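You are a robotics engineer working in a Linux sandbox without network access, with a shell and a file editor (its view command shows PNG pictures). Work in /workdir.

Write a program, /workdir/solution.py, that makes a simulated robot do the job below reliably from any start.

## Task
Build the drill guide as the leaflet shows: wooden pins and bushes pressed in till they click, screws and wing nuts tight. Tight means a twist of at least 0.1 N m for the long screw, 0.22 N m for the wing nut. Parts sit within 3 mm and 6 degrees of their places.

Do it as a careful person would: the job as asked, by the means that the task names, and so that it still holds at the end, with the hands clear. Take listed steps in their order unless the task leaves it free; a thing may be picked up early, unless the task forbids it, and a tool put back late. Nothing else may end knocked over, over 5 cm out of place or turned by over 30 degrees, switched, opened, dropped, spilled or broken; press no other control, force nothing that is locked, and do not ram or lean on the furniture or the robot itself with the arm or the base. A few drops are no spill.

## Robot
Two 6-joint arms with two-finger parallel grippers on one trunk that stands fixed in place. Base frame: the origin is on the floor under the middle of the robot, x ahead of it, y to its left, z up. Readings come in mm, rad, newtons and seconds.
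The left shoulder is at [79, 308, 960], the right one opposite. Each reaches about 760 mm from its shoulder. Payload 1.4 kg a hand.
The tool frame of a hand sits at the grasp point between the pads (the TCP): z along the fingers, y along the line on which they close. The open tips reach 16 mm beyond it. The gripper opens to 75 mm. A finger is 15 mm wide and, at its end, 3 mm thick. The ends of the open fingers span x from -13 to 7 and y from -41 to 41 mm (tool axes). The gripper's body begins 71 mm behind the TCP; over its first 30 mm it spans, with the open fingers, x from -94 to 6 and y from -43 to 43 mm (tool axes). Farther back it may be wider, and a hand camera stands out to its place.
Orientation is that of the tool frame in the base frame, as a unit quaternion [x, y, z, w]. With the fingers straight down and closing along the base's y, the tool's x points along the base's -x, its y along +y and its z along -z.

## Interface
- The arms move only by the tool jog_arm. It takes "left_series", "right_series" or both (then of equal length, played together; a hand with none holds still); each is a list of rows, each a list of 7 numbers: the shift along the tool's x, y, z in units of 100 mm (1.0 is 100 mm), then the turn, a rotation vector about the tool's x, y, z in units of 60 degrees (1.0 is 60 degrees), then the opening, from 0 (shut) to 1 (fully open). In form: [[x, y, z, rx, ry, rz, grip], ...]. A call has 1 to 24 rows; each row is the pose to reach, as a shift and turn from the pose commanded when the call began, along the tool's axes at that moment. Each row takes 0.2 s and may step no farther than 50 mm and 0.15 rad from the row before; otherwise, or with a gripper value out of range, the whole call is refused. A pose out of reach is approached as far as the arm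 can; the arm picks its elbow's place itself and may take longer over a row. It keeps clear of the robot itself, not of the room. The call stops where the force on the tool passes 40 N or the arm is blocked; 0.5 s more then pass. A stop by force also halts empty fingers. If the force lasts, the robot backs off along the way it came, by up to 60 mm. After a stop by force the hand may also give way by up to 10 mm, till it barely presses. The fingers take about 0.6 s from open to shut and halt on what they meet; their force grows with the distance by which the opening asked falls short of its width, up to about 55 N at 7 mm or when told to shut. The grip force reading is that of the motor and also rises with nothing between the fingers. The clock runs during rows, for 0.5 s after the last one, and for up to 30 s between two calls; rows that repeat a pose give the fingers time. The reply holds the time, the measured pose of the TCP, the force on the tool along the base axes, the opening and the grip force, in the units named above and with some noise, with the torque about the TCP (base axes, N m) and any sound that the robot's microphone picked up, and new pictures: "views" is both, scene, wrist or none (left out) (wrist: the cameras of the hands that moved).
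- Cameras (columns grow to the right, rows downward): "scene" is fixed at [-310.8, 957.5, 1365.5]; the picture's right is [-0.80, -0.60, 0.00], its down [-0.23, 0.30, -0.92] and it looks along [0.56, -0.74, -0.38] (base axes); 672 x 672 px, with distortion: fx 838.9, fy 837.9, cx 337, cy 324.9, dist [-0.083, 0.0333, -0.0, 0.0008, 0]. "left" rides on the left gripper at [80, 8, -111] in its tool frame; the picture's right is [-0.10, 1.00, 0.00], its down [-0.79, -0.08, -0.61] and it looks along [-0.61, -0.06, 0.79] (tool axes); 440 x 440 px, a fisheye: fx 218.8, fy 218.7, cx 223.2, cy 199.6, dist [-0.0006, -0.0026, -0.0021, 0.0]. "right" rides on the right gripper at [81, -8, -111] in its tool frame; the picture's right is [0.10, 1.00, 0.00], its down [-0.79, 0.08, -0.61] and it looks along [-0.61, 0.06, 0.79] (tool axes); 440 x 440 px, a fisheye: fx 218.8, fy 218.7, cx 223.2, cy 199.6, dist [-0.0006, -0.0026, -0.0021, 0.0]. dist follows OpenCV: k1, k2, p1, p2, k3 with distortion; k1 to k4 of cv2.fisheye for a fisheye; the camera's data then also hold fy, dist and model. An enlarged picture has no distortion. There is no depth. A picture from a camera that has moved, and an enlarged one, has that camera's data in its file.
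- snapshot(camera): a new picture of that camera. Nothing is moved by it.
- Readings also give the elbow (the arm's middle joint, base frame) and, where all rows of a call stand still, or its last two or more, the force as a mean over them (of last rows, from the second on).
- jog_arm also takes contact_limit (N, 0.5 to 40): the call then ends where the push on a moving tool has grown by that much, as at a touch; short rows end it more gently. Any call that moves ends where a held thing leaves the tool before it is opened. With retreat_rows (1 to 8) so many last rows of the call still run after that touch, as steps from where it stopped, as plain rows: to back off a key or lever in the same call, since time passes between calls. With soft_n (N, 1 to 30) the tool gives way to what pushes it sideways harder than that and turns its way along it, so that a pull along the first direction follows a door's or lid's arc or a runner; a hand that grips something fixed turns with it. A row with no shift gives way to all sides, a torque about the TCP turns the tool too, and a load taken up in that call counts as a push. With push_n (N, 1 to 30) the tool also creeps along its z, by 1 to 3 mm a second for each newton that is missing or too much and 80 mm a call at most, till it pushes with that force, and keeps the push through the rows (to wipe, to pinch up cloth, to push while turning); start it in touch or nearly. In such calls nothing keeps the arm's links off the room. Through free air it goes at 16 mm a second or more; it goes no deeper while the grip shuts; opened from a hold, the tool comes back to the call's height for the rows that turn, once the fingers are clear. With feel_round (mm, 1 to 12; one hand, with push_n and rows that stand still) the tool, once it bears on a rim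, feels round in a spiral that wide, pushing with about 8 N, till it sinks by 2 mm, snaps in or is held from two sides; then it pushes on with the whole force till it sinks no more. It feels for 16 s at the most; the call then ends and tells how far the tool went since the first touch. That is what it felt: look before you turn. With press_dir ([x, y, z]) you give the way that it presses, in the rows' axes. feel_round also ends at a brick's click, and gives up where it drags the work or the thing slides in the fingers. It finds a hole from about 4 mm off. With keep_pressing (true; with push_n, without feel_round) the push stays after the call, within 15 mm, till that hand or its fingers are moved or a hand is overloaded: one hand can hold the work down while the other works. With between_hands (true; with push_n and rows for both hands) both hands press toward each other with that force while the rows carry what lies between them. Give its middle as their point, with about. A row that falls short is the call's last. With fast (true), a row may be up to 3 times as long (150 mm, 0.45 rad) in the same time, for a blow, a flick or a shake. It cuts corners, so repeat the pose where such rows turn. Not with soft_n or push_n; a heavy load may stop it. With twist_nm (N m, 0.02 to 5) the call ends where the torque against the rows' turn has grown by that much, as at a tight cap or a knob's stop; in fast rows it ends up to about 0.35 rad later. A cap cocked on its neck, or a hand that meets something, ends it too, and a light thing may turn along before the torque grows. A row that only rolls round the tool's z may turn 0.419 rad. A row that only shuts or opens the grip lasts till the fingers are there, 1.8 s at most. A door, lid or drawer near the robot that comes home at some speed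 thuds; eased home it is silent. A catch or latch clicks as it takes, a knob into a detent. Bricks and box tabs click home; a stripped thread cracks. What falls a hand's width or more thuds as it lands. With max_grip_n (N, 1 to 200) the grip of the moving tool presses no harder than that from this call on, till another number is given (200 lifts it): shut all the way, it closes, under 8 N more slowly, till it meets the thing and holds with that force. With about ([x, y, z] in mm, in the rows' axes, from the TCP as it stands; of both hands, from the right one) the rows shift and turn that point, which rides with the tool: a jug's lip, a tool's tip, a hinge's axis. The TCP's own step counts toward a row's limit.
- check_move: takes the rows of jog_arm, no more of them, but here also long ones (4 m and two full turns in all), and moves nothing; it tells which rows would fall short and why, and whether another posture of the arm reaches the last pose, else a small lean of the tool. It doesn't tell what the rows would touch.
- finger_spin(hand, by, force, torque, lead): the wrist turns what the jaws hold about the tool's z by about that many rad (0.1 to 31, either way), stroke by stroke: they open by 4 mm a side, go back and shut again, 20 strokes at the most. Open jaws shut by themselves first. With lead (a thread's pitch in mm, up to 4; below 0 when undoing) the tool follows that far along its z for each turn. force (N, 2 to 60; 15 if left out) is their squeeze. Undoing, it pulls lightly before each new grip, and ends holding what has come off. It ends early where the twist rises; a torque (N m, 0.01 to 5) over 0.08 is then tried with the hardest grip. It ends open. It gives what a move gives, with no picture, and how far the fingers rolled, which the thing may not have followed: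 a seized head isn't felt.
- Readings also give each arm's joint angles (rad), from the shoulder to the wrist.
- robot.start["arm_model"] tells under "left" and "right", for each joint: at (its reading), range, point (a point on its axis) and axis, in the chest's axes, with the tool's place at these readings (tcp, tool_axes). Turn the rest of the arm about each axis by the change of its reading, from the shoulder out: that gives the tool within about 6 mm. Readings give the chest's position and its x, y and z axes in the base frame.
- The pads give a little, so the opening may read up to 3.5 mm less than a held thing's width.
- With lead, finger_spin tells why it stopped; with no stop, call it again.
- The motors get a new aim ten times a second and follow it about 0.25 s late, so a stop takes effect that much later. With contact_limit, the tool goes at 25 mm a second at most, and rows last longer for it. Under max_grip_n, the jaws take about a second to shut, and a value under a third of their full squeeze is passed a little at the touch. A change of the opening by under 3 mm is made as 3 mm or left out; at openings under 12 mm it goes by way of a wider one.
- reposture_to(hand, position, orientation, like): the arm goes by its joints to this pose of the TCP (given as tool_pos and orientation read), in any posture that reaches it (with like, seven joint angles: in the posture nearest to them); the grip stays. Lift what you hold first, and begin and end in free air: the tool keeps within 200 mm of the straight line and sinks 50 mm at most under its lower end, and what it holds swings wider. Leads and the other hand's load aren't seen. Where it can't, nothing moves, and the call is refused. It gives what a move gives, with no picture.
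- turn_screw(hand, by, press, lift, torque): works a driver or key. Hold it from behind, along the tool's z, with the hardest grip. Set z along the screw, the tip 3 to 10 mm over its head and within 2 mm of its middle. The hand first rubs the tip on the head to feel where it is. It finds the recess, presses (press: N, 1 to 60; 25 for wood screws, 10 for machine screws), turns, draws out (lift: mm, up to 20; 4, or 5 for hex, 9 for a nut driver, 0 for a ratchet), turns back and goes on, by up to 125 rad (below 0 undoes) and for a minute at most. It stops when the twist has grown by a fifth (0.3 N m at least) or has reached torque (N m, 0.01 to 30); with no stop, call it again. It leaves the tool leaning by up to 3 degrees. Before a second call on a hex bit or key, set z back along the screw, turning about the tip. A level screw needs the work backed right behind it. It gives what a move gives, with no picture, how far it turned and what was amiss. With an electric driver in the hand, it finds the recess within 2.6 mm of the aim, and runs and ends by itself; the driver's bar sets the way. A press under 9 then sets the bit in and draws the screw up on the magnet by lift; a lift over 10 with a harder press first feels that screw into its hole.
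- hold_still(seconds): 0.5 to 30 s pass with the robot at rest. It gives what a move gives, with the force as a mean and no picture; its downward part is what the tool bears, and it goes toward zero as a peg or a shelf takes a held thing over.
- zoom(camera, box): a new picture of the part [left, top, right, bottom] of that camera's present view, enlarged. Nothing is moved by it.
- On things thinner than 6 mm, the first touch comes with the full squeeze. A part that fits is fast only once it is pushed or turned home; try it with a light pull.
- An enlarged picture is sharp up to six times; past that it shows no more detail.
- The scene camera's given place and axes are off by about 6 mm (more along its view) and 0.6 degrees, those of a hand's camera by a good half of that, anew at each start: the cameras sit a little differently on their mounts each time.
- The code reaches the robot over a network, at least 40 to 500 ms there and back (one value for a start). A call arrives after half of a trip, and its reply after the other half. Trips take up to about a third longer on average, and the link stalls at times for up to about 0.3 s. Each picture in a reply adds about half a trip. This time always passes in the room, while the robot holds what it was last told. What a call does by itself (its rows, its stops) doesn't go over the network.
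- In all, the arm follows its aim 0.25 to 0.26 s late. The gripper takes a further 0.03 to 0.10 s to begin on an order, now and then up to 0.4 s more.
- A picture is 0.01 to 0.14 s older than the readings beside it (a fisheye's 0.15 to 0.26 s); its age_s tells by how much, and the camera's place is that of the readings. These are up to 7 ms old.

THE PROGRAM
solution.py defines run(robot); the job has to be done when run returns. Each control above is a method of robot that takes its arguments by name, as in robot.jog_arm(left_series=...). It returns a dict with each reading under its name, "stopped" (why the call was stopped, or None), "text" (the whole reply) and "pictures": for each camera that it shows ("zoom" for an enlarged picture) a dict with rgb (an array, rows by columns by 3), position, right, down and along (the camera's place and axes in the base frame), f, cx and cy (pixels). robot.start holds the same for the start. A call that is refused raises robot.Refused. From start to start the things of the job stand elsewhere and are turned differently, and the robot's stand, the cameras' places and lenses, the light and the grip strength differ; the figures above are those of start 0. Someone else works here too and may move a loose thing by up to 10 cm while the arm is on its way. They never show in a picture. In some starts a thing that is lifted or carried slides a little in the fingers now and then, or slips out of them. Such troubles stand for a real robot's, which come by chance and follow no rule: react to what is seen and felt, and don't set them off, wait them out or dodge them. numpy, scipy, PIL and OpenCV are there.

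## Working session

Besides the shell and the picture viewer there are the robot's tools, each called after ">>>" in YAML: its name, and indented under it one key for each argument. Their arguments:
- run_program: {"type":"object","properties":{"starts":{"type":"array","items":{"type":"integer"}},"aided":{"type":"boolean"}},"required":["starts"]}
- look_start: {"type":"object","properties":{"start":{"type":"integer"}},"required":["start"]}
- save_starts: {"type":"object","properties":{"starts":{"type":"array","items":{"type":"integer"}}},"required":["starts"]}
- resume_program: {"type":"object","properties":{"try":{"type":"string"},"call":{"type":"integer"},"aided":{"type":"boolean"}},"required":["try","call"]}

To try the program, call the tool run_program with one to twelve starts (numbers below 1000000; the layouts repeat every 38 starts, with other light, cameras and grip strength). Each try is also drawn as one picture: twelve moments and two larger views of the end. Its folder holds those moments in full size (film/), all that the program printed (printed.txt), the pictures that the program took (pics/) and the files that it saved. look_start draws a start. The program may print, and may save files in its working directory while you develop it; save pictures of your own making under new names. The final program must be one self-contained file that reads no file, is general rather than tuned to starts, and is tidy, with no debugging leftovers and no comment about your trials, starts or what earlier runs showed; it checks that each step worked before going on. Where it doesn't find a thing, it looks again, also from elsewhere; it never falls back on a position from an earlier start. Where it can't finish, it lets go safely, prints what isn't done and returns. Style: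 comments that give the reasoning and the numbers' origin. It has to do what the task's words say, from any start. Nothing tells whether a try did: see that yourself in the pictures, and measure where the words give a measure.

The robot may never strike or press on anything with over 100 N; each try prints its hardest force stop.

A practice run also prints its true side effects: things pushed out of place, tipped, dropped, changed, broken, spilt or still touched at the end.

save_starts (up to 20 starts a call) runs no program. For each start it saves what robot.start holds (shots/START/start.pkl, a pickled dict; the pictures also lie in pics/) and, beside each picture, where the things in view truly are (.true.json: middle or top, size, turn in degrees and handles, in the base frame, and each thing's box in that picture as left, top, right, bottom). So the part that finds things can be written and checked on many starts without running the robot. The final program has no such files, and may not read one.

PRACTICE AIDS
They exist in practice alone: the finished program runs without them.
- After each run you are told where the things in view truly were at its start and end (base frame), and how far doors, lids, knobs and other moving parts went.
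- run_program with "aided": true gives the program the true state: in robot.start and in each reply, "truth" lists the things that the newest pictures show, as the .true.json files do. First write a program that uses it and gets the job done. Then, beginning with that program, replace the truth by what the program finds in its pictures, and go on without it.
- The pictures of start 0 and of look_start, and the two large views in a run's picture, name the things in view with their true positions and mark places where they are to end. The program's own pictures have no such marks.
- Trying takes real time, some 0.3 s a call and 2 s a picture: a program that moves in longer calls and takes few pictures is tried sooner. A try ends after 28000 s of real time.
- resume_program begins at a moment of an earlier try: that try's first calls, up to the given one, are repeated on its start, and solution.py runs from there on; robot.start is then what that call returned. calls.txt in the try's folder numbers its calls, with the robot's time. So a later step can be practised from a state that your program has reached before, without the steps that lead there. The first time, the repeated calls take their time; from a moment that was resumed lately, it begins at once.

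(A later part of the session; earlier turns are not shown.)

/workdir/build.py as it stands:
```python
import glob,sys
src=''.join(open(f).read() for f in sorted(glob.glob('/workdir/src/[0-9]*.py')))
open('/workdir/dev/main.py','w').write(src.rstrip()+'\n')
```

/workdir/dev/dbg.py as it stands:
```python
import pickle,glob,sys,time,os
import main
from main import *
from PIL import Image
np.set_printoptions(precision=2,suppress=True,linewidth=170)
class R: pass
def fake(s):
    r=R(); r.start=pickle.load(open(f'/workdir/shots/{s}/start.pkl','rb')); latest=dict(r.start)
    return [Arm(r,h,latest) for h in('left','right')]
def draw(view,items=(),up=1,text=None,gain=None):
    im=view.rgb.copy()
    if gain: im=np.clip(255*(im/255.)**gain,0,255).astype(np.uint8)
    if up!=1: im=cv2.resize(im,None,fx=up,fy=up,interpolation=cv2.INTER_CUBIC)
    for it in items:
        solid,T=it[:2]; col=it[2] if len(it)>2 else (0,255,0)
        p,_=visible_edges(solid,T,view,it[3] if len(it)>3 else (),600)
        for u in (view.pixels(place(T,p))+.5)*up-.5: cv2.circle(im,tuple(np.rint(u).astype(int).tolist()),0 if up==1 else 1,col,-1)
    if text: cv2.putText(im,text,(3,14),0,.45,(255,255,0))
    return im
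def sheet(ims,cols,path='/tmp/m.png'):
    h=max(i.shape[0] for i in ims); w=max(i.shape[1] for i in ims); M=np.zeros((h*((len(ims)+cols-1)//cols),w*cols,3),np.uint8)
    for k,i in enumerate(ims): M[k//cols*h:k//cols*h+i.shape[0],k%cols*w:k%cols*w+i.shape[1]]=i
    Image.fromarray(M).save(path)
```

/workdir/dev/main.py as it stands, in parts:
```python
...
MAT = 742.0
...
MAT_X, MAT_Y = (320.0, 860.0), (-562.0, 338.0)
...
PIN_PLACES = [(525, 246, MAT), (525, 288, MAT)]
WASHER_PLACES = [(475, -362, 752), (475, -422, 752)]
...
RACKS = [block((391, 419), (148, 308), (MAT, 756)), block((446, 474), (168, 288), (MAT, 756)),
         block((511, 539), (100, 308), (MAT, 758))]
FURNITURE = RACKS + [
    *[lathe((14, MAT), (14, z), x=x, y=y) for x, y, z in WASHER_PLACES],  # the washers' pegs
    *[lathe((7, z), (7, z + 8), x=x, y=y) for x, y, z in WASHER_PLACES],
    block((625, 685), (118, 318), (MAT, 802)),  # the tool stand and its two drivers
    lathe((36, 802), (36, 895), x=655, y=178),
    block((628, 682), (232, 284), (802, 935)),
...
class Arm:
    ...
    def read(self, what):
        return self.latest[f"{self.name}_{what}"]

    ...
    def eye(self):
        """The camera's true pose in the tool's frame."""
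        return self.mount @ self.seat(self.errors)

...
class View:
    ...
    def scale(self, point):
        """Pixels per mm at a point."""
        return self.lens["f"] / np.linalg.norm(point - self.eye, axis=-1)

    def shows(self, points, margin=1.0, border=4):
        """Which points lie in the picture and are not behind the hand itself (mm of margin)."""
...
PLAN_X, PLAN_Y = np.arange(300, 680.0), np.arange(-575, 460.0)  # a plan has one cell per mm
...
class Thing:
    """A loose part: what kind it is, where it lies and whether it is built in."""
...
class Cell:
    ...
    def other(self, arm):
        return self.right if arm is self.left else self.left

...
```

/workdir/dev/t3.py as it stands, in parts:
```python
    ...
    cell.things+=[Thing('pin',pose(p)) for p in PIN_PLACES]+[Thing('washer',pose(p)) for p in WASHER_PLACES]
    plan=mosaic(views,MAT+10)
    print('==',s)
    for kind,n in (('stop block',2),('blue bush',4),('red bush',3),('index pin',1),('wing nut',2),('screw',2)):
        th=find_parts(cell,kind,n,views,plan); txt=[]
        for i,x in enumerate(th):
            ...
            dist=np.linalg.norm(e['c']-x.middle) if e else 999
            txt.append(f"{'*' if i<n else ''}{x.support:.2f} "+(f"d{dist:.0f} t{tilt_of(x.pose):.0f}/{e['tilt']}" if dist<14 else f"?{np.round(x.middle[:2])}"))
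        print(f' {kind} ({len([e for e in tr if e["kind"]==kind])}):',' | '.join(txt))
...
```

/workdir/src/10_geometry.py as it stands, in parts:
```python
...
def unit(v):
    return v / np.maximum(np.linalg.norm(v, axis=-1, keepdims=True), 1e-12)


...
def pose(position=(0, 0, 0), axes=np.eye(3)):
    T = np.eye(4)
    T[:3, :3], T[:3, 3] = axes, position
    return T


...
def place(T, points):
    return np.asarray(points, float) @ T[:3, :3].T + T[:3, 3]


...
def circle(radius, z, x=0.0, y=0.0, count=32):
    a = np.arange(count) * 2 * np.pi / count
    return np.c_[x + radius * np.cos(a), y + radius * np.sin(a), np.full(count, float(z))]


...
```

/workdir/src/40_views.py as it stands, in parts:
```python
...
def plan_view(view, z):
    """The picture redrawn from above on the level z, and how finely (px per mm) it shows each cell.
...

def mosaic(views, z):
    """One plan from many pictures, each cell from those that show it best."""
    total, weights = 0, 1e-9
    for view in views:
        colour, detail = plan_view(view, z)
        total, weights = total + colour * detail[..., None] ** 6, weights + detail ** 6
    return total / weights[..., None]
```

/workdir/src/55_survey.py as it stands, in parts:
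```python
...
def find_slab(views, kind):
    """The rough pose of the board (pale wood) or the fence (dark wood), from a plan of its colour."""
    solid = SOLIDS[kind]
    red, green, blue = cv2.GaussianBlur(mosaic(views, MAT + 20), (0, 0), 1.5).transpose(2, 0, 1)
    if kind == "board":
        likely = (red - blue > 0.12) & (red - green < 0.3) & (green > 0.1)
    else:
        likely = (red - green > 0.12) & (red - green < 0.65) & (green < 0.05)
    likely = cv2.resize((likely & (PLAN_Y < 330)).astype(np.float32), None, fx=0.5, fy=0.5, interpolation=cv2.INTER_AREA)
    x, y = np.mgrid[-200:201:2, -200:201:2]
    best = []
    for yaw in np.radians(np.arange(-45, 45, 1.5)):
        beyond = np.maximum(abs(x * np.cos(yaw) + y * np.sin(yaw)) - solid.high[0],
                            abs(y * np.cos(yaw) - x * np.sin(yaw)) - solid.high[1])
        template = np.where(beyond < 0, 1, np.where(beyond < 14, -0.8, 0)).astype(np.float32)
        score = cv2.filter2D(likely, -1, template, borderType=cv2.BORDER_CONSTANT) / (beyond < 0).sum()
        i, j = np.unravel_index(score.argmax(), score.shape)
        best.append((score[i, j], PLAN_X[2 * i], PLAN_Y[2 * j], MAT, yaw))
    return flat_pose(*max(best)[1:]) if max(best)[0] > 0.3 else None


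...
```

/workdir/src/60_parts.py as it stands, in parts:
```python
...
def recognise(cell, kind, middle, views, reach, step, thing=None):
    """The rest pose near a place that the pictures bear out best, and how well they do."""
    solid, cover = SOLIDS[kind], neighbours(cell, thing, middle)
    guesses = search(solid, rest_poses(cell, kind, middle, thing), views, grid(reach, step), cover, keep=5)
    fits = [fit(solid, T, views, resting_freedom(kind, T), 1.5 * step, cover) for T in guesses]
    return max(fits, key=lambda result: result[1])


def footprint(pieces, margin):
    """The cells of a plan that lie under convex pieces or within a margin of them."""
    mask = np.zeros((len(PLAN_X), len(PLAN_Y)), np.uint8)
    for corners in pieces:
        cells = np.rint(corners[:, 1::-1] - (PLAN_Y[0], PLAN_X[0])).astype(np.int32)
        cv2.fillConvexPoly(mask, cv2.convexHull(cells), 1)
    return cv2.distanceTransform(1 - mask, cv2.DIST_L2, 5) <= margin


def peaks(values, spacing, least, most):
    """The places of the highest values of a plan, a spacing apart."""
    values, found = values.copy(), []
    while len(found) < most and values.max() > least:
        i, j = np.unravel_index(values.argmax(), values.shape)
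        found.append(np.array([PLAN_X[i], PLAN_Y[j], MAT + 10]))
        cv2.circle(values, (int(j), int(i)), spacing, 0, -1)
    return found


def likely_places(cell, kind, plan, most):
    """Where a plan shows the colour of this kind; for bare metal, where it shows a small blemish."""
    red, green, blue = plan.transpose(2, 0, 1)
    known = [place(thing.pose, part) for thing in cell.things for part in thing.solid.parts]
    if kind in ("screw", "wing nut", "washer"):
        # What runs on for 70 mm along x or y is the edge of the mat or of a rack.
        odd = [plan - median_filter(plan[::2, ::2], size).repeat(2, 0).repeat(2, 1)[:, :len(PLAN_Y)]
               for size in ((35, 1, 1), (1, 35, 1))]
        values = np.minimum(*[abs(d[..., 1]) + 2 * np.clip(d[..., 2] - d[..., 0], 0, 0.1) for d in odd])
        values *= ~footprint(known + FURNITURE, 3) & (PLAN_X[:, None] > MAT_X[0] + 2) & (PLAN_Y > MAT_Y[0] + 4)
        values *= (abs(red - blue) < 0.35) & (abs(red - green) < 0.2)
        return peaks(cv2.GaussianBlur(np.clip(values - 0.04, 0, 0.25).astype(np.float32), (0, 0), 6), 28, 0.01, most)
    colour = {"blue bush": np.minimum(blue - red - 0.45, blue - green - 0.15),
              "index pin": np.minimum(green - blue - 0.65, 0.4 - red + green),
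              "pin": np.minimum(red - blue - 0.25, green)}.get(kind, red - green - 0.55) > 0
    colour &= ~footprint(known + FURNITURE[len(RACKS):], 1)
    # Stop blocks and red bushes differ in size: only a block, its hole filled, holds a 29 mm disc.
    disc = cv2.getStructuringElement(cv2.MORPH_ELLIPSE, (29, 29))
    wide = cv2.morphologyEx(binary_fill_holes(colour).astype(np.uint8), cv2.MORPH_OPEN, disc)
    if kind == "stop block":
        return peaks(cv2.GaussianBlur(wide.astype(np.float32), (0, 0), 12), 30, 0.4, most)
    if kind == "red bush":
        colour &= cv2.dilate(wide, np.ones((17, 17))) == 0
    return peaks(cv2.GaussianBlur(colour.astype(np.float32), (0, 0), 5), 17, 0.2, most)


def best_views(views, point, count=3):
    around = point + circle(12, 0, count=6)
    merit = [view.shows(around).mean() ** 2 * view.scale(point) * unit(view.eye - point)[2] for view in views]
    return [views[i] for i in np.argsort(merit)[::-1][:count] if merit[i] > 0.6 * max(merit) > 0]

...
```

View /tmp/m.png

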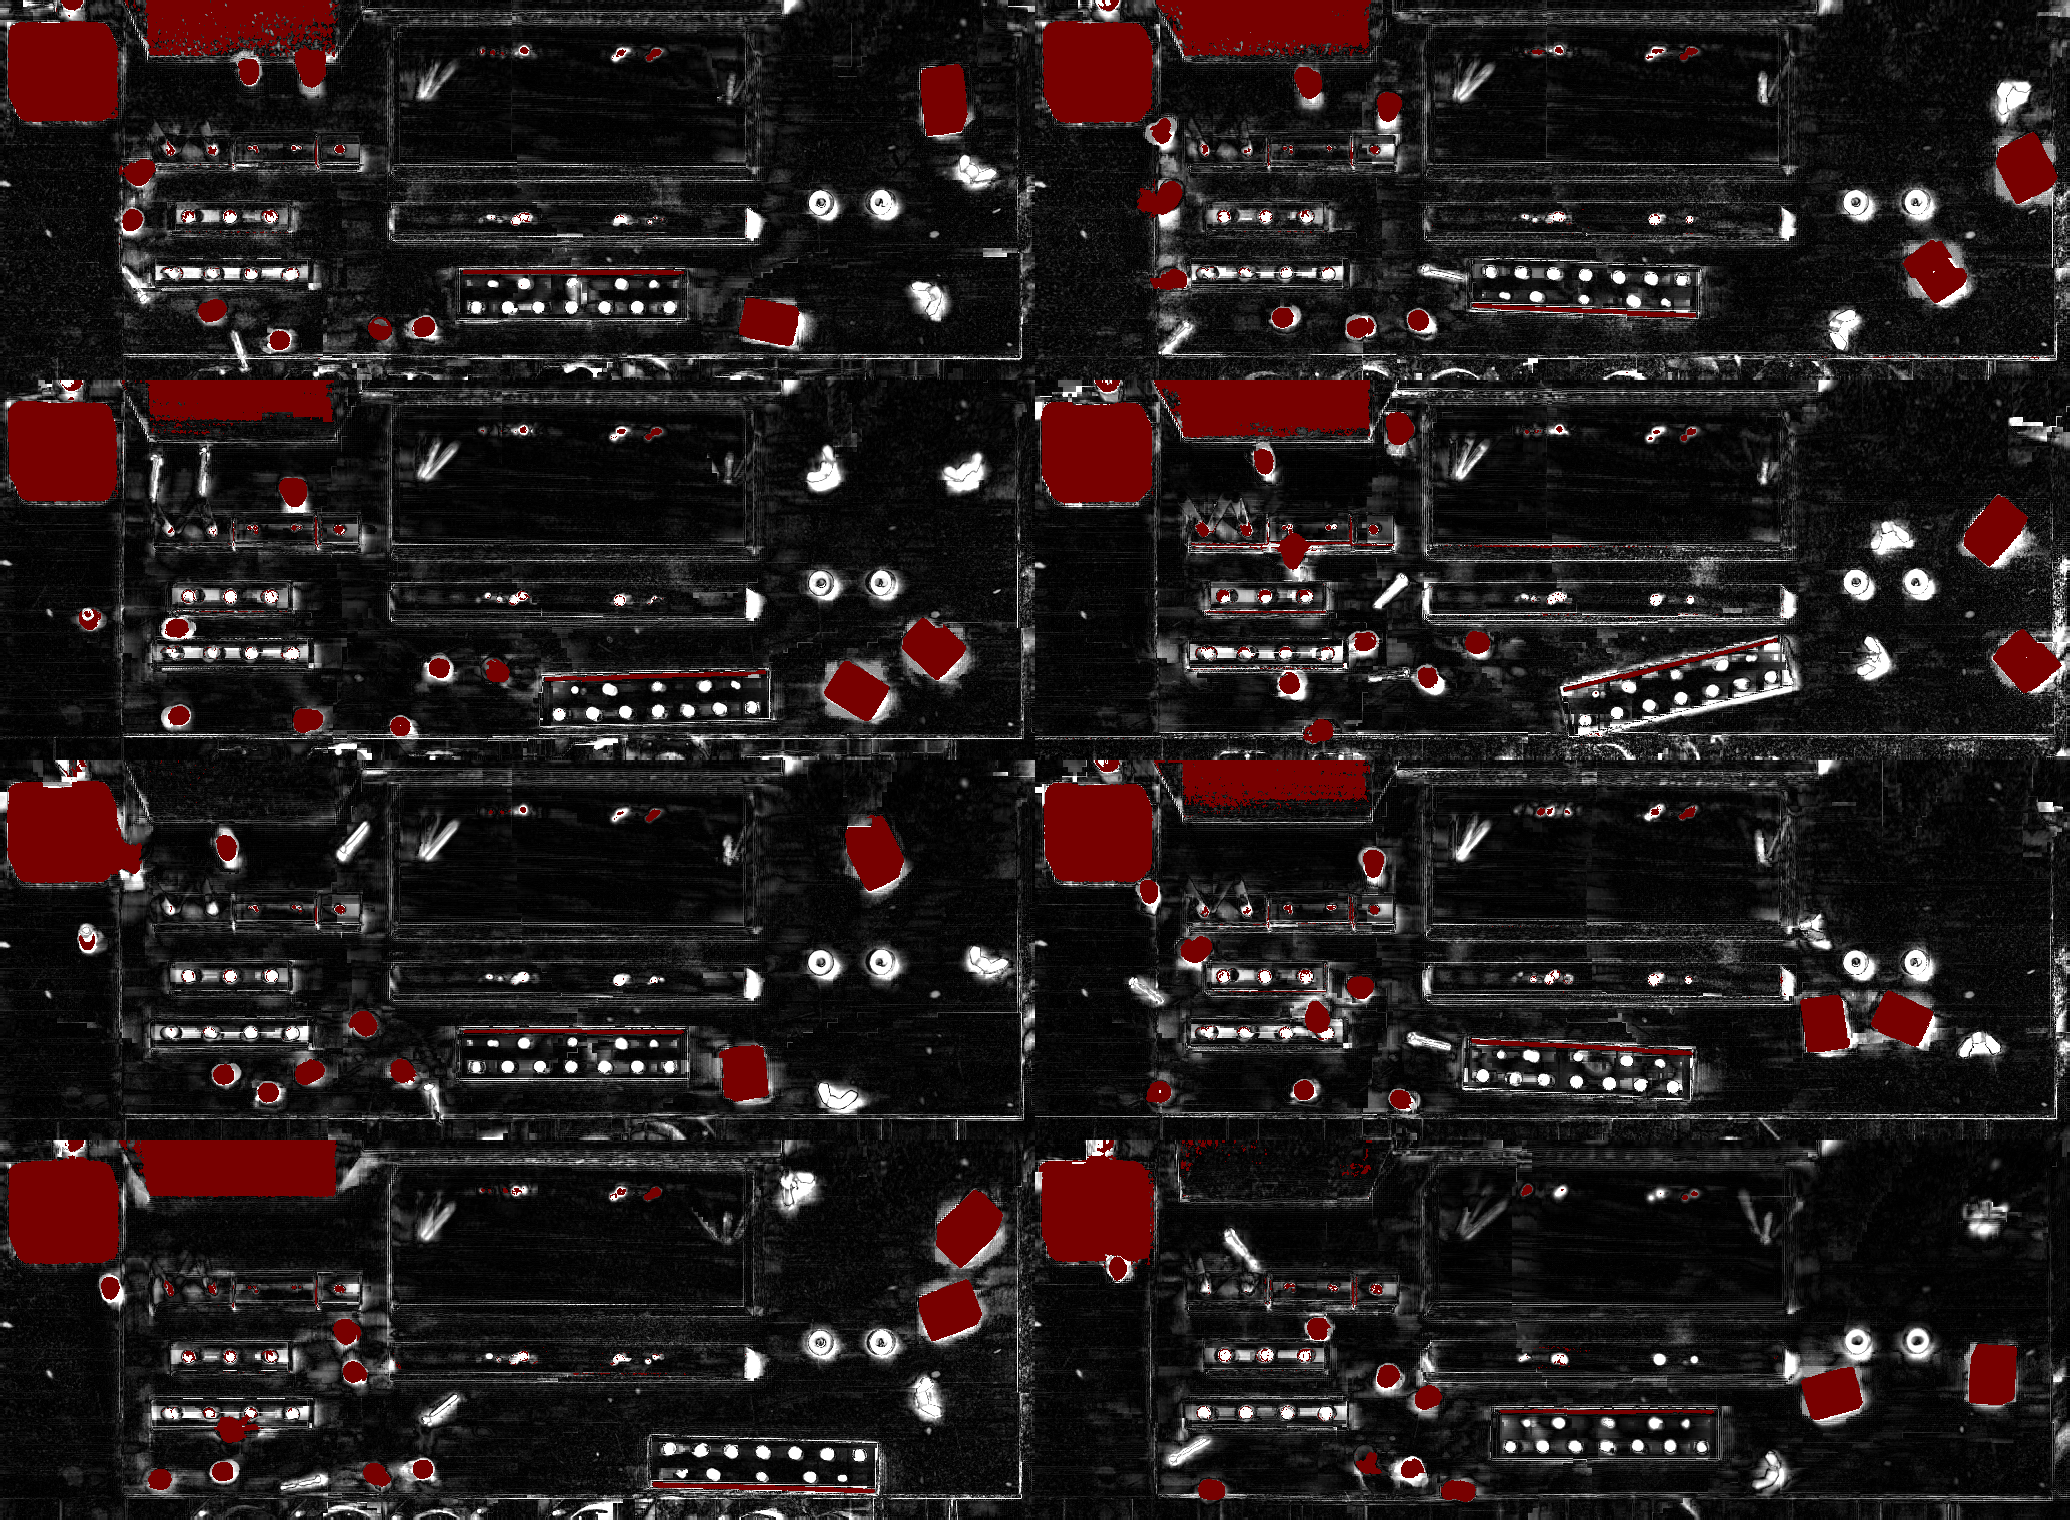

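```bash
cd /workdir && python - <<'EOF'
p='src/60_parts.py'; s=open(p).read()
a=s.index('def peaks'); 
s=s[:a]+'''def peaks(values, spacing, least, most):
    """The highest values of a plan, a spacing apart, with their places."""
    values, found = values.copy(), []
    while len(found) < most and values.max() > least:
        i, j = np.unravel_index(values.argmax(), values.shape)
        found.append((values[i, j], np.array([PLAN_X[i], PLAN_Y[j], MAT + 10])))
        cv2.circle(values, (int(j), int(i)), spacing, 0, -1)
    return found


def disc(size):
    return cv2.getStructuringElement(cv2.MORPH_ELLIPSE, (size, size))


def blemishes(plan):
    """0 to 1: how much each cell differs from the mat, where it is grey and belongs to something small."""
    red, green, blue = plan.transpose(2, 0, 1)
    # What runs on for 70 mm along x or y is the edge of the mat or of a rack.
    odd = [plan - median_filter(plan[::2, ::2], size).repeat(2, 0).repeat(2, 1)[:, :len(PLAN_Y)]
           for size in ((35, 1, 1), (1, 35, 1))]
    values = np.minimum(*[abs(d[..., 1]) + 2 * np.clip(d[..., 2] - d[..., 0], 0, 0.1) for d in odd])
    coloured = cv2.morphologyEx(np.uint8((red - green > 0.3) | (blue - red > 0.5)), cv2.MORPH_OPEN, disc(5))
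    on_bench = (PLAN_X[:, None] > MAT_X[0] + 1) & (PLAN_Y > MAT_Y[0] + 3)
    return np.clip(values / 0.2 - 0.2, 0, 1) * on_bench * (cv2.dilate(coloured, disc(13)) == 0)


def likely_places(cell, kind, plan, most):
    """Where a plan shows the colour of this kind or, for bare metal, a blemish of its shape."""
    red, green, blue = plan.transpose(2, 0, 1)
    known = [place(thing.pose, part) for thing in cell.things for part in thing.solid.parts]
    if kind in ("screw", "wing nut", "washer"):
        values = (blemishes(plan) * ~footprint(known + FURNITURE, 4)).astype(np.float32)
        if kind != "screw":
            return peaks(cv2.GaussianBlur(values, (0, 0), 7), 28, 0.2, most)
        x, y = np.mgrid[-20:21, -20:21]
        streaks = []
        for yaw in np.radians(np.arange(0, 180, 12)):
            along, across = abs(x * np.cos(yaw) + y * np.sin(yaw)), abs(y * np.cos(yaw) - x * np.sin(yaw))
            bar, flanks = (along < 17) & (across < 3.5), (along < 14) & (across > 7) & (across < 13)
            streaks.append(cv2.filter2D(values, -1, np.float32(bar / bar.sum() - 1.5 * flanks / flanks.sum())))
        return peaks(np.max(streaks, 0), 22, 0.12, most)
    colour = {"blue bush": np.minimum(blue - red - 0.45, blue - green - 0.15),
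              "index pin": np.minimum(green - blue - 0.65, 0.4 - red + green),
              "pin": np.minimum(red - blue - 0.25, green)}.get(kind, red - green - 0.55) > 0
    # Stop blocks and red bushes differ in size: only a block, its hole filled, holds a 31 mm disc.
    wide = cv2.morphologyEx(np.uint8(binary_fill_holes(colour)), cv2.MORPH_OPEN, disc(31))
    colour = wide if kind == "stop block" else colour & (cv2.dilate(wide, disc(25)) == 0)
    colour = np.float32(colour * ~footprint(known + FURNITURE[len(RACKS):], 1))
    size = 12 if kind == "stop block" else 5
    return peaks(cv2.GaussianBlur(colour, (0, 0), size), 3 * size, 0.25, most)


def best_views(views, point, count=3):
    around = point + circle(12, 0, count=6)
    merit = [view.shows(around).mean() ** 2 * view.scale(point) * unit(view.eye - point)[2] for view in views]
    return [views[i] for i in np.argsort(merit)[::-1][:count] if merit[i] > 0.6 * max(merit) > 0]


def find_parts(cell, kind, count, views, plan):
    """Up to `count` parts of a kind that the cell does not know of yet, the clearest first."""
    found = []
    for likeness, middle in likely_places(cell, kind, plan, count + 3):
        chosen = best_views(views, middle)
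        if chosen:
            T, support = recognise(cell, kind, middle, chosen, 10, 1.5)
            found.append((likeness * support, T,likeness,support))
    things = []
    for merit, T,likeness,support in sorted(found, key=lambda result: -result[0]):
        thing = Thing(kind, T)
        thing.support = (likeness,support)
        if all(np.linalg.norm(thing.middle - other.middle) > 14 for other in things + cell.things):
            things.append(thing)
    return things


'''
open(p,'w').write(s)
p='dev/t3.py'; s=open(p).read()
s=s.replace("{x.support:.2f} ","{x.support[0]:.2f}x{x.support[1]:.2f} ")
open(p,'w').write(s)
EOF
python build.py; cd dev; export OMP_NUM_THREADS=1 OPENBLAS_NUM_THREADS=1 && (python t3.py ../runs/014_start{0,1,2,4,5,6} > /tmp/a.txt 2>&1 & python t3.py ../runs/014_start{7,13,14,17,18,19} > /tmp/b.txt 2>&1; wait); cat /tmp/a.txt /tmp/b.txt | grep -v "blue bush\|index\|stop block\|^ t"; cat /tmp/a.txt /tmp/b.txt | grep "blue bush\|index\|stop block" | grep "?"
```

```text
== 0
 red bush (3): *0.90x0.77 d2 t0/0 | *0.95x0.69 d3 t12/0 | *0.83x0.78 d1 t0/0
 wing nut (0): *0.91x0.60 ?[ 383. -469.] | *0.90x0.53 ?[ 506. -514.] | 0.59x0.32 ?[397. 316.] | 0.58x0.30 ?[ 678. -326.] | 0.44x0.30 ?[410. 326.]
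 screw (1): *0.68x0.56 ?[395. 326.] | *0.63x0.41 ?[ 452. -292.] | 0.61x0.40 d2 t87/90 | 0.67x0.33 ?[ 687. -329.] | 0.61x0.11 ?[ 423. -548.]
== 1
 red bush (3): *0.84x0.88 d2 t5/0 | *0.86x0.85 d1 t2/0 | *0.85x0.80 d2 t0/0
 wing nut (0): *0.78x0.53 ?[ 583. -381.] | *0.89x0.30 ?[679. 395.] | 0.72x0.36 ?[ 574. -489.] | 0.66x0.29 ?[ 335. -330.] | 0.55x0.34 ?[564. 189.]
 screw (1): *0.85x0.63 ?[572. 192.] | *0.70x0.38 d5 t68/85 | 0.72x0.34 ?[669. 380.] | 0.63x0.36 ?[ 455. -290.]
== 2
 red bush (3): *0.90x0.84 d2 t5/0 | *0.87x0.73 d1 t0/0 | *0.85x0.74 d2 t0/0
 wing nut (0): *0.79x0.61 ?[ 347. -275.] | *0.86x0.37 ?[691. 401.] | 0.73x0.37 ?[ 599. -486.] | 0.69x0.36 ?[370. 307.] | 0.65x0.33 ?[564. 265.]
 screw (1): *0.89x0.51 ?[571. 253.] | *0.74x0.49 d0 t84/85 | 0.70x0.36 ?[667. 394.] | 0.57x0.42 ?[447.  65.]
== 4
 red bush (3): *0.92x0.82 d3 t4/0 | *0.91x0.75 d1 t7/0 | *0.82x0.77 d2 t7/0
 wing nut (0): *0.90x0.64 ?[ 350. -346.] | *0.93x0.54 ?[ 582. -515.] | 0.93x0.41 ?[691. 395.] | 0.67x0.26 ?[342. 318.] | 0.46x0.29 ?[407.  57.]
 screw (1): *0.79x0.44 d1 t86/85 | *0.71x0.38 ?[342. 322.] | 0.58x0.25 ?[464. 312.]
== 5
 red bush (3): *0.92x0.81 d2 t5/0 | *0.87x0.77 d1 t6/0 | *0.48x0.64 d3 t180/180
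 wing nut (1): *0.92x0.61 d2 t87/90 | *0.92x0.50 ?[ 586. -505.] | 0.91x0.47 ?[692. 395.] | 0.59x0.38 ?[670. 451.] | 0.53x0.27 ?[ 679. -325.]
 screw (1): *0.88x0.54 ?[582. 304.] | *0.70x0.58 ?[ 396. -489.] | 0.78x0.42 ?[ 571. -504.] | 0.69x0.34 ?[666. 454.]
== 6
 red bush (3): *0.89x0.82 d2 t8/0 | *0.83x0.89 d4 t10/0 | *0.85x0.79 d2 t0/0
 wing nut (0): *0.87x0.80 ?[ 476. -528.] | *0.89x0.54 ?[ 609. -495.] | 0.92x0.35 ?[692. 392.] | 0.62x0.33 ?[ 677. -324.] | 0.60x0.33 ?[560. 293.]
 screw (1): *0.82x0.56 ?[571. 298.] | *0.86x0.49 d2 t85/85 | 0.87x0.38 ?[ 517. -389.] | 0.72x0.45 ?[ 475. -316.]
== 7
 red bush (3): *0.93x0.80 d2 t10/0 | *0.87x0.82 d1 t0/0 | *0.88x0.76 d1 t0/0
 wing nut (0): *0.90x0.56 ?[ 401. -377.] | *0.92x0.53 ?[ 522. -394.] | 0.90x0.31 ?[666. 382.] | 0.59x0.27 ?[468.  94.] | 0.55x0.21 ?[ 518. -521.]
 screw (1): *0.95x0.52 ?[468. 105.] | *0.70x0.39 ?[ 455. -290.] | 0.69x0.30 ?[ 508. -509.] | 0.69x0.29 ?[ 685. -322.]
== 13
 red bush (3): *0.88x0.75 d3 t9/0 | *0.91x0.69 d5 t22/0 | *0.89x0.66 d1 t0/0
 wing nut (0): *0.92x0.58 ?[ 359. -501.] | *0.87x0.61 ?[ 459. -526.] | 0.74x0.37 ?[483. 183.] | 0.91x0.30 ?[671. 395.] | 0.51x0.23 ?[ 679. -325.]
 screw (1): *0.66x0.46 d2 t86/85 | *0.58x0.33 ?[ 453. -290.] | 0.60x0.30 ?[ 397. -385.] | 0.54x0.19 ?[ 664. -554.]
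== 14
 red bush (3): *0.89x0.80 d2 t7/0 | *0.86x0.77 d1 t0/0 | *0.86x0.72 d2 t0/0
 wing nut (0): *0.90x0.73 ?[ 341. -377.] | *0.88x0.59 ?[ 476. -525.] | 0.64x0.46 ?[686. 397.] | 0.63x0.30 ?[595. 108.] | 0.57x0.26 ?[340.  18.]
 screw (1): *0.85x0.53 ?[600. 105.] | *0.72x0.36 ?[672. 391.] | 0.61x0.36 ?[ 452. -292.] | 0.59x0.33 ?[ 687. -328.]
== 17
 red bush (3): *0.88x0.80 d1 t6/0 | *0.90x0.73 d3 t0/0 | *0.87x0.73 d2 t7/0
 wing nut (0): *0.91x0.59 ?[ 588. -351.] | *0.90x0.57 ?[ 539. -499.] | 0.69x0.31 ?[674. 400.] | 0.53x0.37 ?[337. 221.] | 0.64x0.30 ?[ 678. -323.]
 screw (1): *0.89x0.45 d2 t82/85 | *0.71x0.37 ?[676. 389.] | 0.75x0.34 ?[ 682. -326.] | 0.63x0.37 ?[ 454. -293.]
== 18
 red bush (3): *0.86x0.82 d3 t13/0 | *0.77x0.88 d2 t10/0 | *0.85x0.77 d3 t0/0
 wing nut (0): *0.83x0.60 ?[ 395. -484.] | *0.71x0.45 ?[ 511. -318.] | 0.92x0.29 ?[670. 390.] | 0.70x0.37 ?[442. 352.] | 0.62x0.25 ?[ 400. -383.]
 screw (1): *0.84x0.49 ?[398.  65.] | *0.55x0.54 d3 t108/105 | 0.61x0.41 ?[ 410. -431.] | 0.54x0.44 ?[ 454. -290.] | 0.56x0.35 ?[ 689. -328.]
== 19
 red bush (3): *0.91x0.81 d5 t25/0 | *0.86x0.76 d2 t9/0 | *0.82x0.78 d1 t0/0
 wing nut (0): *0.91x0.77 ?[ 420. -467.] | *0.91x0.66 ?[ 631. -334.] | 0.96x0.39 ?[688. 398.] | 0.66x0.33 ?[405.  11.] | 0.59x0.17 ?[649. 115.]
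 screw (1): *0.69x0.42 d1 t82/85 | *0.59x0.46 ?[410.  17.] | 0.74x0.34 ?[ 569. -518.] | 0.68x0.33 ?[ 453. -292.] | 0.65x0.17 ?[651. 107.]
 stop block (2): *0.81x0.84 d1 t0/0 | *0.88x0.73 d1 t0/0 | 0.26x0.33 ?[ 552. -485.] | 0.27x0.24 ?[ 601. -480.]
 index pin (1): *0.92x0.67 d1 t0/0 | 0.30x0.33 ?[520. 202.]
 index pin (1): *0.86x0.61 d1 t0/0 | 0.40x0.37 ?[581. 334.]
 stop block (2): *0.90x0.79 d1 t0/0 | *0.88x0.76 d0 t0/0 | 0.29x0.37 ?[ 571. -494.] | 0.28x0.30 ?[ 606. -529.]
```

```bash
cd /workdir && python - <<'EOF'
p='src/40_views.py'; s=open(p).read()
a=s.index('def mosaic')
s=s[:a]+'''def footprint(pieces, margin):
    """The cells of a plan that lie under convex pieces or within a margin of them."""
    mask = np.zeros((len(PLAN_X), len(PLAN_Y)), np.uint8)
    for corners in pieces:
        cells = np.rint(corners[:, 1::-1] - (PLAN_Y[0], PLAN_X[0])).astype(np.int32)
        cv2.fillConvexPoly(mask, cv2.convexHull(cells), 1)
    return cv2.distanceTransform(1 - mask, cv2.DIST_L2, 5) <= margin


def mosaic(views, z, known=()):
    """One plan from many pictures, each cell from those that show it best.

    The known pieces are left out. Returns the plan and which of its cells are seen at all.
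    """
    total, weights = 0, 1e-9
    for view in views:
        colour, detail = plan_view(view, z)
        stretch = [(view.eye[2] - z) / np.maximum(view.eye[2] - corners[:, 2:], 30) for corners in known]
        detail = detail * ~footprint([view.eye + (corners - view.eye) * s for corners, s in zip(known, stretch)], 3)
        total, weights = total + colour * detail[..., None] ** 6, weights + detail ** 6
    return total / weights[..., None], weights > 0.3 ** 6


'''
open(p,'w').write(s)
p='src/55_survey.py'; s=open(p).read()
s=s.replace("mosaic(views, MAT + 20), (0","mosaic(views, MAT + 20)[0], (0")
open(p,'w').write(s)
p='src/60_parts.py'; s=open(p).read()
a=s.index('def footprint'); b=s.index('def peaks'); s=s[:a]+s[b:]
a=s.index('def blemishes'); b=s.index('def best_views')
s=s[:a]+'''def blemishes(plan, seen):
    """0 to 1: how much each cell differs from the mat, where it is grey and belongs to something small."""
    red, green, blue = plan.transpose(2, 0, 1)
    # What runs on for 70 mm along x or y is the edge of the mat or of a shadow.
    odd = [plan - median_filter(plan[::2, ::2], size).repeat(2, 0).repeat(2, 1)[:, :len(PLAN_Y)]
           for size in ((35, 1, 1), (1, 35, 1))]
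    odd.append(plan - cv2.blur(plan * seen[..., None], (51, 51)) / (cv2.blur(np.float32(seen), (51, 51))[..., None] + 1e-6))
    values = np.min([abs(d[..., 1]) + 2 * np.clip(d[..., 2] - d[..., 0], 0, 0.1) for d in odd], 0)
    coloured = cv2.morphologyEx(np.uint8((red - green > 0.3) | (blue - red > 0.5)), cv2.MORPH_OPEN, disc(5))
    seen = seen & (PLAN_X[:, None] > MAT_X[0] + 1) & (PLAN_Y > MAT_Y[0] + 3) & (cv2.dilate(coloured, disc(9)) == 0)
    return np.float32(np.clip(values / 0.2 - 0.2, 0, 1) * seen)


def likely_places(cell, kind, views, most):
    """Where a plan shows the colour of this kind or, for bare metal, a blemish of its shape."""
    known = [place(thing.pose, part) for thing in cell.things for part in thing.solid.parts]
    plan, seen = mosaic(views, MAT + (4 if kind == "screw" else 10), known + FURNITURE)
    red, green, blue = plan.transpose(2, 0, 1)
    if kind in ("wing nut", "washer"):
        return peaks(cv2.GaussianBlur(blemishes(plan, seen), (0, 0), 7), 28, 0.15, most)
    if kind == "screw":
        values, streaks = blemishes(plan, seen), []
        x, y = np.mgrid[-20:21, -20:21]
        for yaw in np.radians(np.arange(0, 180, 12)):
            along, across = abs(x * np.cos(yaw) + y * np.sin(yaw)), abs(y * np.cos(yaw) - x * np.sin(yaw))
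            bar, flanks = (along < 17) & (across < 3.5), (along < 14) & (across > 7) & (across < 13)
            streaks.append(cv2.filter2D(values, -1, np.float32(bar / bar.sum() - 1.5 * flanks / flanks.sum())))
        return peaks(np.max(streaks, 0), 22, 0.12, most)
    colour = {"blue bush": np.minimum(blue - red - 0.45, blue - green - 0.15),
              "index pin": np.minimum(green - blue - 0.65, 0.4 - red + green),
              "pin": np.minimum(red - blue - 0.25, green)}.get(kind, red - green - 0.55) > 0
    # Stop blocks and red bushes differ in size: only a block, its hole filled, holds a 31 mm disc.
    wide = cv2.morphologyEx(np.uint8(binary_fill_holes(colour)), cv2.MORPH_OPEN, disc(31))
    colour = wide if kind == "stop block" else colour & (cv2.dilate(wide, disc(25)) == 0)
    size = 12 if kind == "stop block" else 5
    return peaks(cv2.GaussianBlur(np.float32(colour), (0, 0), size), 3 * size, 0.2, most)


'''+s[b:]
s=s.replace("def find_parts(cell, kind, count, views, plan):","def find_parts(cell, kind, count, views):").replace("likely_places(cell, kind, plan, count + 3)","likely_places(cell, kind, views, count + 3)")
open(p,'w').write(s)
p='dev/t3.py'; s=open(p).read()
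s=s.replace("plan=mosaic(views,MAT+10)","plan=mosaic(views,MAT+10)[0]").replace("n,views,plan)","n,views)")
open(p,'w').write(s)
EOF
python build.py; cd dev; export OMP_NUM_THREADS=1 OPENBLAS_NUM_THREADS=1 && (python t3.py ../runs/014_start{0,1,2,4,5,6} > /tmp/a.txt 2>&1 & python t3.py ../runs/014_start{7,13,14,17,18,19} > /tmp/b.txt 2>&1; wait); cat /tmp/a.txt /tmp/b.txt | grep -v "bush\|index\|stop block\|^ t"; cat /tmp/a.txt /tmp/b.txt | grep "bush\|index\|stop block" | grep "?"; grep "^ t" /tmp/a.txt | head -2;  cat /tmp/a.txt /tmp/b.txt | grep "bush\|index\|stop block" | grep -o "\*" | wc -l
```

```text
== 0
 wing nut (0): *0.82x0.62 ?[ 383. -471.] | *0.69x0.33 ?[401. 313.] | 0.49x0.43 ?[ 353. -332.] | 0.44x0.31 ?[332.  61.] | 0.57x0.20 ?[490. 329.]
 screw (1): *0.70x0.58 ?[395. 326.] | *0.85x0.46 ?[ 351. -334.] | 0.68x0.50 ?[ 360. -292.] | 0.69x0.39 d2 t87/90 | 0.55x0.45 ?[ 453. -287.]
== 1
 wing nut (0): *0.76x0.53 ?[ 583. -381.] | *0.65x0.36 ?[ 573. -489.] | 0.65x0.26 ?[375.  54.] | 0.51x0.32 ?[567. 195.] | 0.49x0.32 ?[ 365. -322.]
 screw (1): *0.95x0.63 ?[572. 192.] | *0.70x0.42 ?[ 335. -377.] | 0.72x0.40 ?[ 361. -322.] | 0.69x0.38 ?[ 365. -379.]
== 2
 wing nut (0): *0.78x0.61 ?[ 347. -275.] | *0.67x0.45 ?[ 604. -487.] | 0.65x0.34 ?[369. 305.] | 0.50x0.35 ?[583. 257.] | 0.58x0.23 ?[ 678. -324.]
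 screw (1): *0.94x0.51 ?[568. 254.] | *0.90x0.49 d1 t83/85 | 0.72x0.32 ?[ 411. -349.] | 0.61x0.33 ?[ 461. -364.] | 0.72x0.25 ?[ 449. -305.]
== 4
 wing nut (0): *0.89x0.64 ?[ 350. -346.] | *0.60x0.53 ?[ 582. -515.] | 0.44x0.40 ?[ 453. -291.] | 0.66x0.25 ?[339. 321.] | 0.47x0.29 ?[407.  57.]
 screw (1): *0.87x0.56 ?[ 391. -454.] | *0.86x0.44 d1 t86/85 | 0.69x0.43 ?[ 419. -450.] | 0.75x0.38 ?[342. 322.] | 0.75x0.38 ?[ 454. -291.]
== 5
 wing nut (1): *0.90x0.61 d2 t87/90 | *0.83x0.49 ?[ 585. -505.] | 0.46x0.52 ?[ 349. -412.] | 0.47x0.34 ?[589. 294.] | 0.44x0.28 ?[ 677. -320.]
 screw (1): *0.88x0.56 ?[ 357. -417.] | *0.81x0.55 ?[ 381. -379.] | 0.74x0.58 ?[579. 304.] | 0.68x0.54 d1 t84/85 | 0.71x0.39 ?[ 452. -292.]
== 6
 wing nut (0): *0.81x0.54 ?[ 609. -495.] | *0.59x0.40 ?[600. 321.] | 0.58x0.37 ?[ 518. -386.] | 0.50x0.29 ?[569. 296.] | 0.55x0.25 ?[399. 311.]
 screw (1): *0.92x0.56 ?[571. 298.] | *0.84x0.45 ?[ 530. -392.]
== 7
 wing nut (0): *0.89x0.56 ?[ 401. -377.] | *0.91x0.54 ?[ 522. -394.] | 0.59x0.27 ?[467.  95.] | 0.50x0.16 ?[418. 325.]
 screw (1): *0.96x0.45 ?[467. 101.] | *0.79x0.39 ?[ 455. -290.] | 0.68x0.37 ?[ 365. -231.]
== 13
 wing nut (0): *0.63x0.41 ?[ 396. -380.] | *0.60x0.37 ?[483. 183.] | 0.48x0.34 ?[ 454. -291.] | 0.47x0.33 ?[587. 254.]
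 screw (1): *0.65x0.46 d2 t87/85 | *0.73x0.29 ?[ 452. -289.]
== 14
 wing nut (0): *0.90x0.73 ?[ 341. -377.] | *0.45x0.41 ?[ 453. -291.] | 0.61x0.27 ?[591. 103.] | 0.53x0.26 ?[339.  18.] | 0.48x0.27 ?[ 678. -324.]
 screw (1): *0.66x0.86 ?[ 583. -430.] | *0.94x0.59 ?[601. 105.] | 0.75x0.67 ?[ 567. -422.] | 0.74x0.49 d1 t82/84 | 0.66x0.48 ?[ 330. -387.]
== 17
 wing nut (0): *0.89x0.59 ?[ 588. -351.] | *0.71x0.57 ?[ 539. -499.] | 0.52x0.34 ?[606. 209.] | 0.54x0.30 ?[ 678. -323.] | 0.51x0.26 ?[375. 360.]
 screw (1): *0.93x0.45 d1 t82/85 | *0.73x0.54 ?[ 389. -346.] | 0.71x0.48 ?[ 371. -339.] | 0.76x0.37 ?[ 454. -293.]
== 18
 wing nut (0): *0.79x0.63 ?[ 395. -484.] | *0.75x0.45 ?[ 511. -318.] | 0.70x0.37 ?[442. 352.] | 0.53x0.40 ?[ 409. -431.] | 0.50x0.27 ?[398.  66.]
 screw (1): *0.93x0.67 ?[ 413. -426.] | *0.88x0.49 ?[398.  64.] | 0.67x0.44 ?[ 454. -290.] | 0.62x0.41 ?[ 413. -351.]
== 19
 wing nut (0): *0.91x0.77 ?[ 420. -467.] | *0.90x0.66 ?[ 631. -334.] | 0.57x0.37 ?[329. 150.] | 0.64x0.33 ?[400.  17.]
 screw (1): *0.72x0.46 ?[411.  20.] | *0.78x0.41 d1 t84/85 | 0.62x0.39 ?[ 565. -490.] | 0.63x0.33 ?[ 451. -292.]
 index pin (1): *0.92x0.46 d2 t75/76 | 0.21x0.34 ?[342. 215.]
 red bush (3): *0.93x0.80 d2 t10/0 | *0.87x0.82 d1 t0/0 | *0.88x0.76 d1 t0/0 | 0.86x0.45 ?[ 517. -481.]
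 stop block (2): *0.88x0.79 d2 t0/0 | *0.79x0.84 d1 t0/0 | 0.21x0.32 ?[ 561. -423.] | 0.21x0.20 ?[ 606. -403.]
 red bush (3): *0.91x0.81 d5 t25/0 | *0.86x0.76 d2 t9/0 | *0.82x0.78 d1 t0/0 | 1.00x0.48 ?[ 586. -493.] | 0.97x0.46 ?[ 596. -504.] | 0.94x0.44 ?[ 565. -499.]
 t 24.5
 t 21.6
113
```

```bash
cd /workdir && python - <<'EOF'
p='src/40_views.py'; s=open(p).read()
s=s.replace("stretch = [(view.eye[2] - z) / np.maximum(view.eye[2] - corners[:, 2:], 30) for corners in known]","stretch = [(view.eye[2] - z) / np.clip(view.eye[2] - corners[:, 2:], 30, view.eye[2] - z) for corners in known]")
open(p,'w').write(s)
EOF
python build.py; cd dev; cat > t5.py <<'EOF'
from t3 import *
rows=[];ims=[]
for s in (14,13,0,18):
    d=pickle.load(open(f'../runs/014_start{s}/cal.pk','rb')); cell,views=d['cell'],d['views']
    cell.things=[Thing(k,T) for k,T in d['poses'].items()]
    cell.things+=[Thing('pin',pose(p)) for p in PIN_PLACES]+[Thing('washer',pose(p)) for p in WASHER_PLACES]
    for kind,n in (('stop block',2),('blue bush',4),('red bush',3),('index pin',1)): cell.things+=find_parts(cell,kind,n,views)[:n]
    known = [place(thing.pose, part) for thing in cell.things for part in thing.solid.parts]
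    plan,seen=mosaic(views,MAT+4,known+FURNITURE)
    values=blemishes(plan,seen)
    im=np.clip(110*np.exp(plan),0,255).astype(np.uint8); im[~seen]=(0,60,0); rows.append(im[::-1,::-1])
    im=np.dstack([values*255]*3).astype(np.uint8); im[~seen]=(0,60,0); rows.append(im[::-1,::-1])
sheet(rows,2)
EOF
python t5.py
```

```text
(no output)
```

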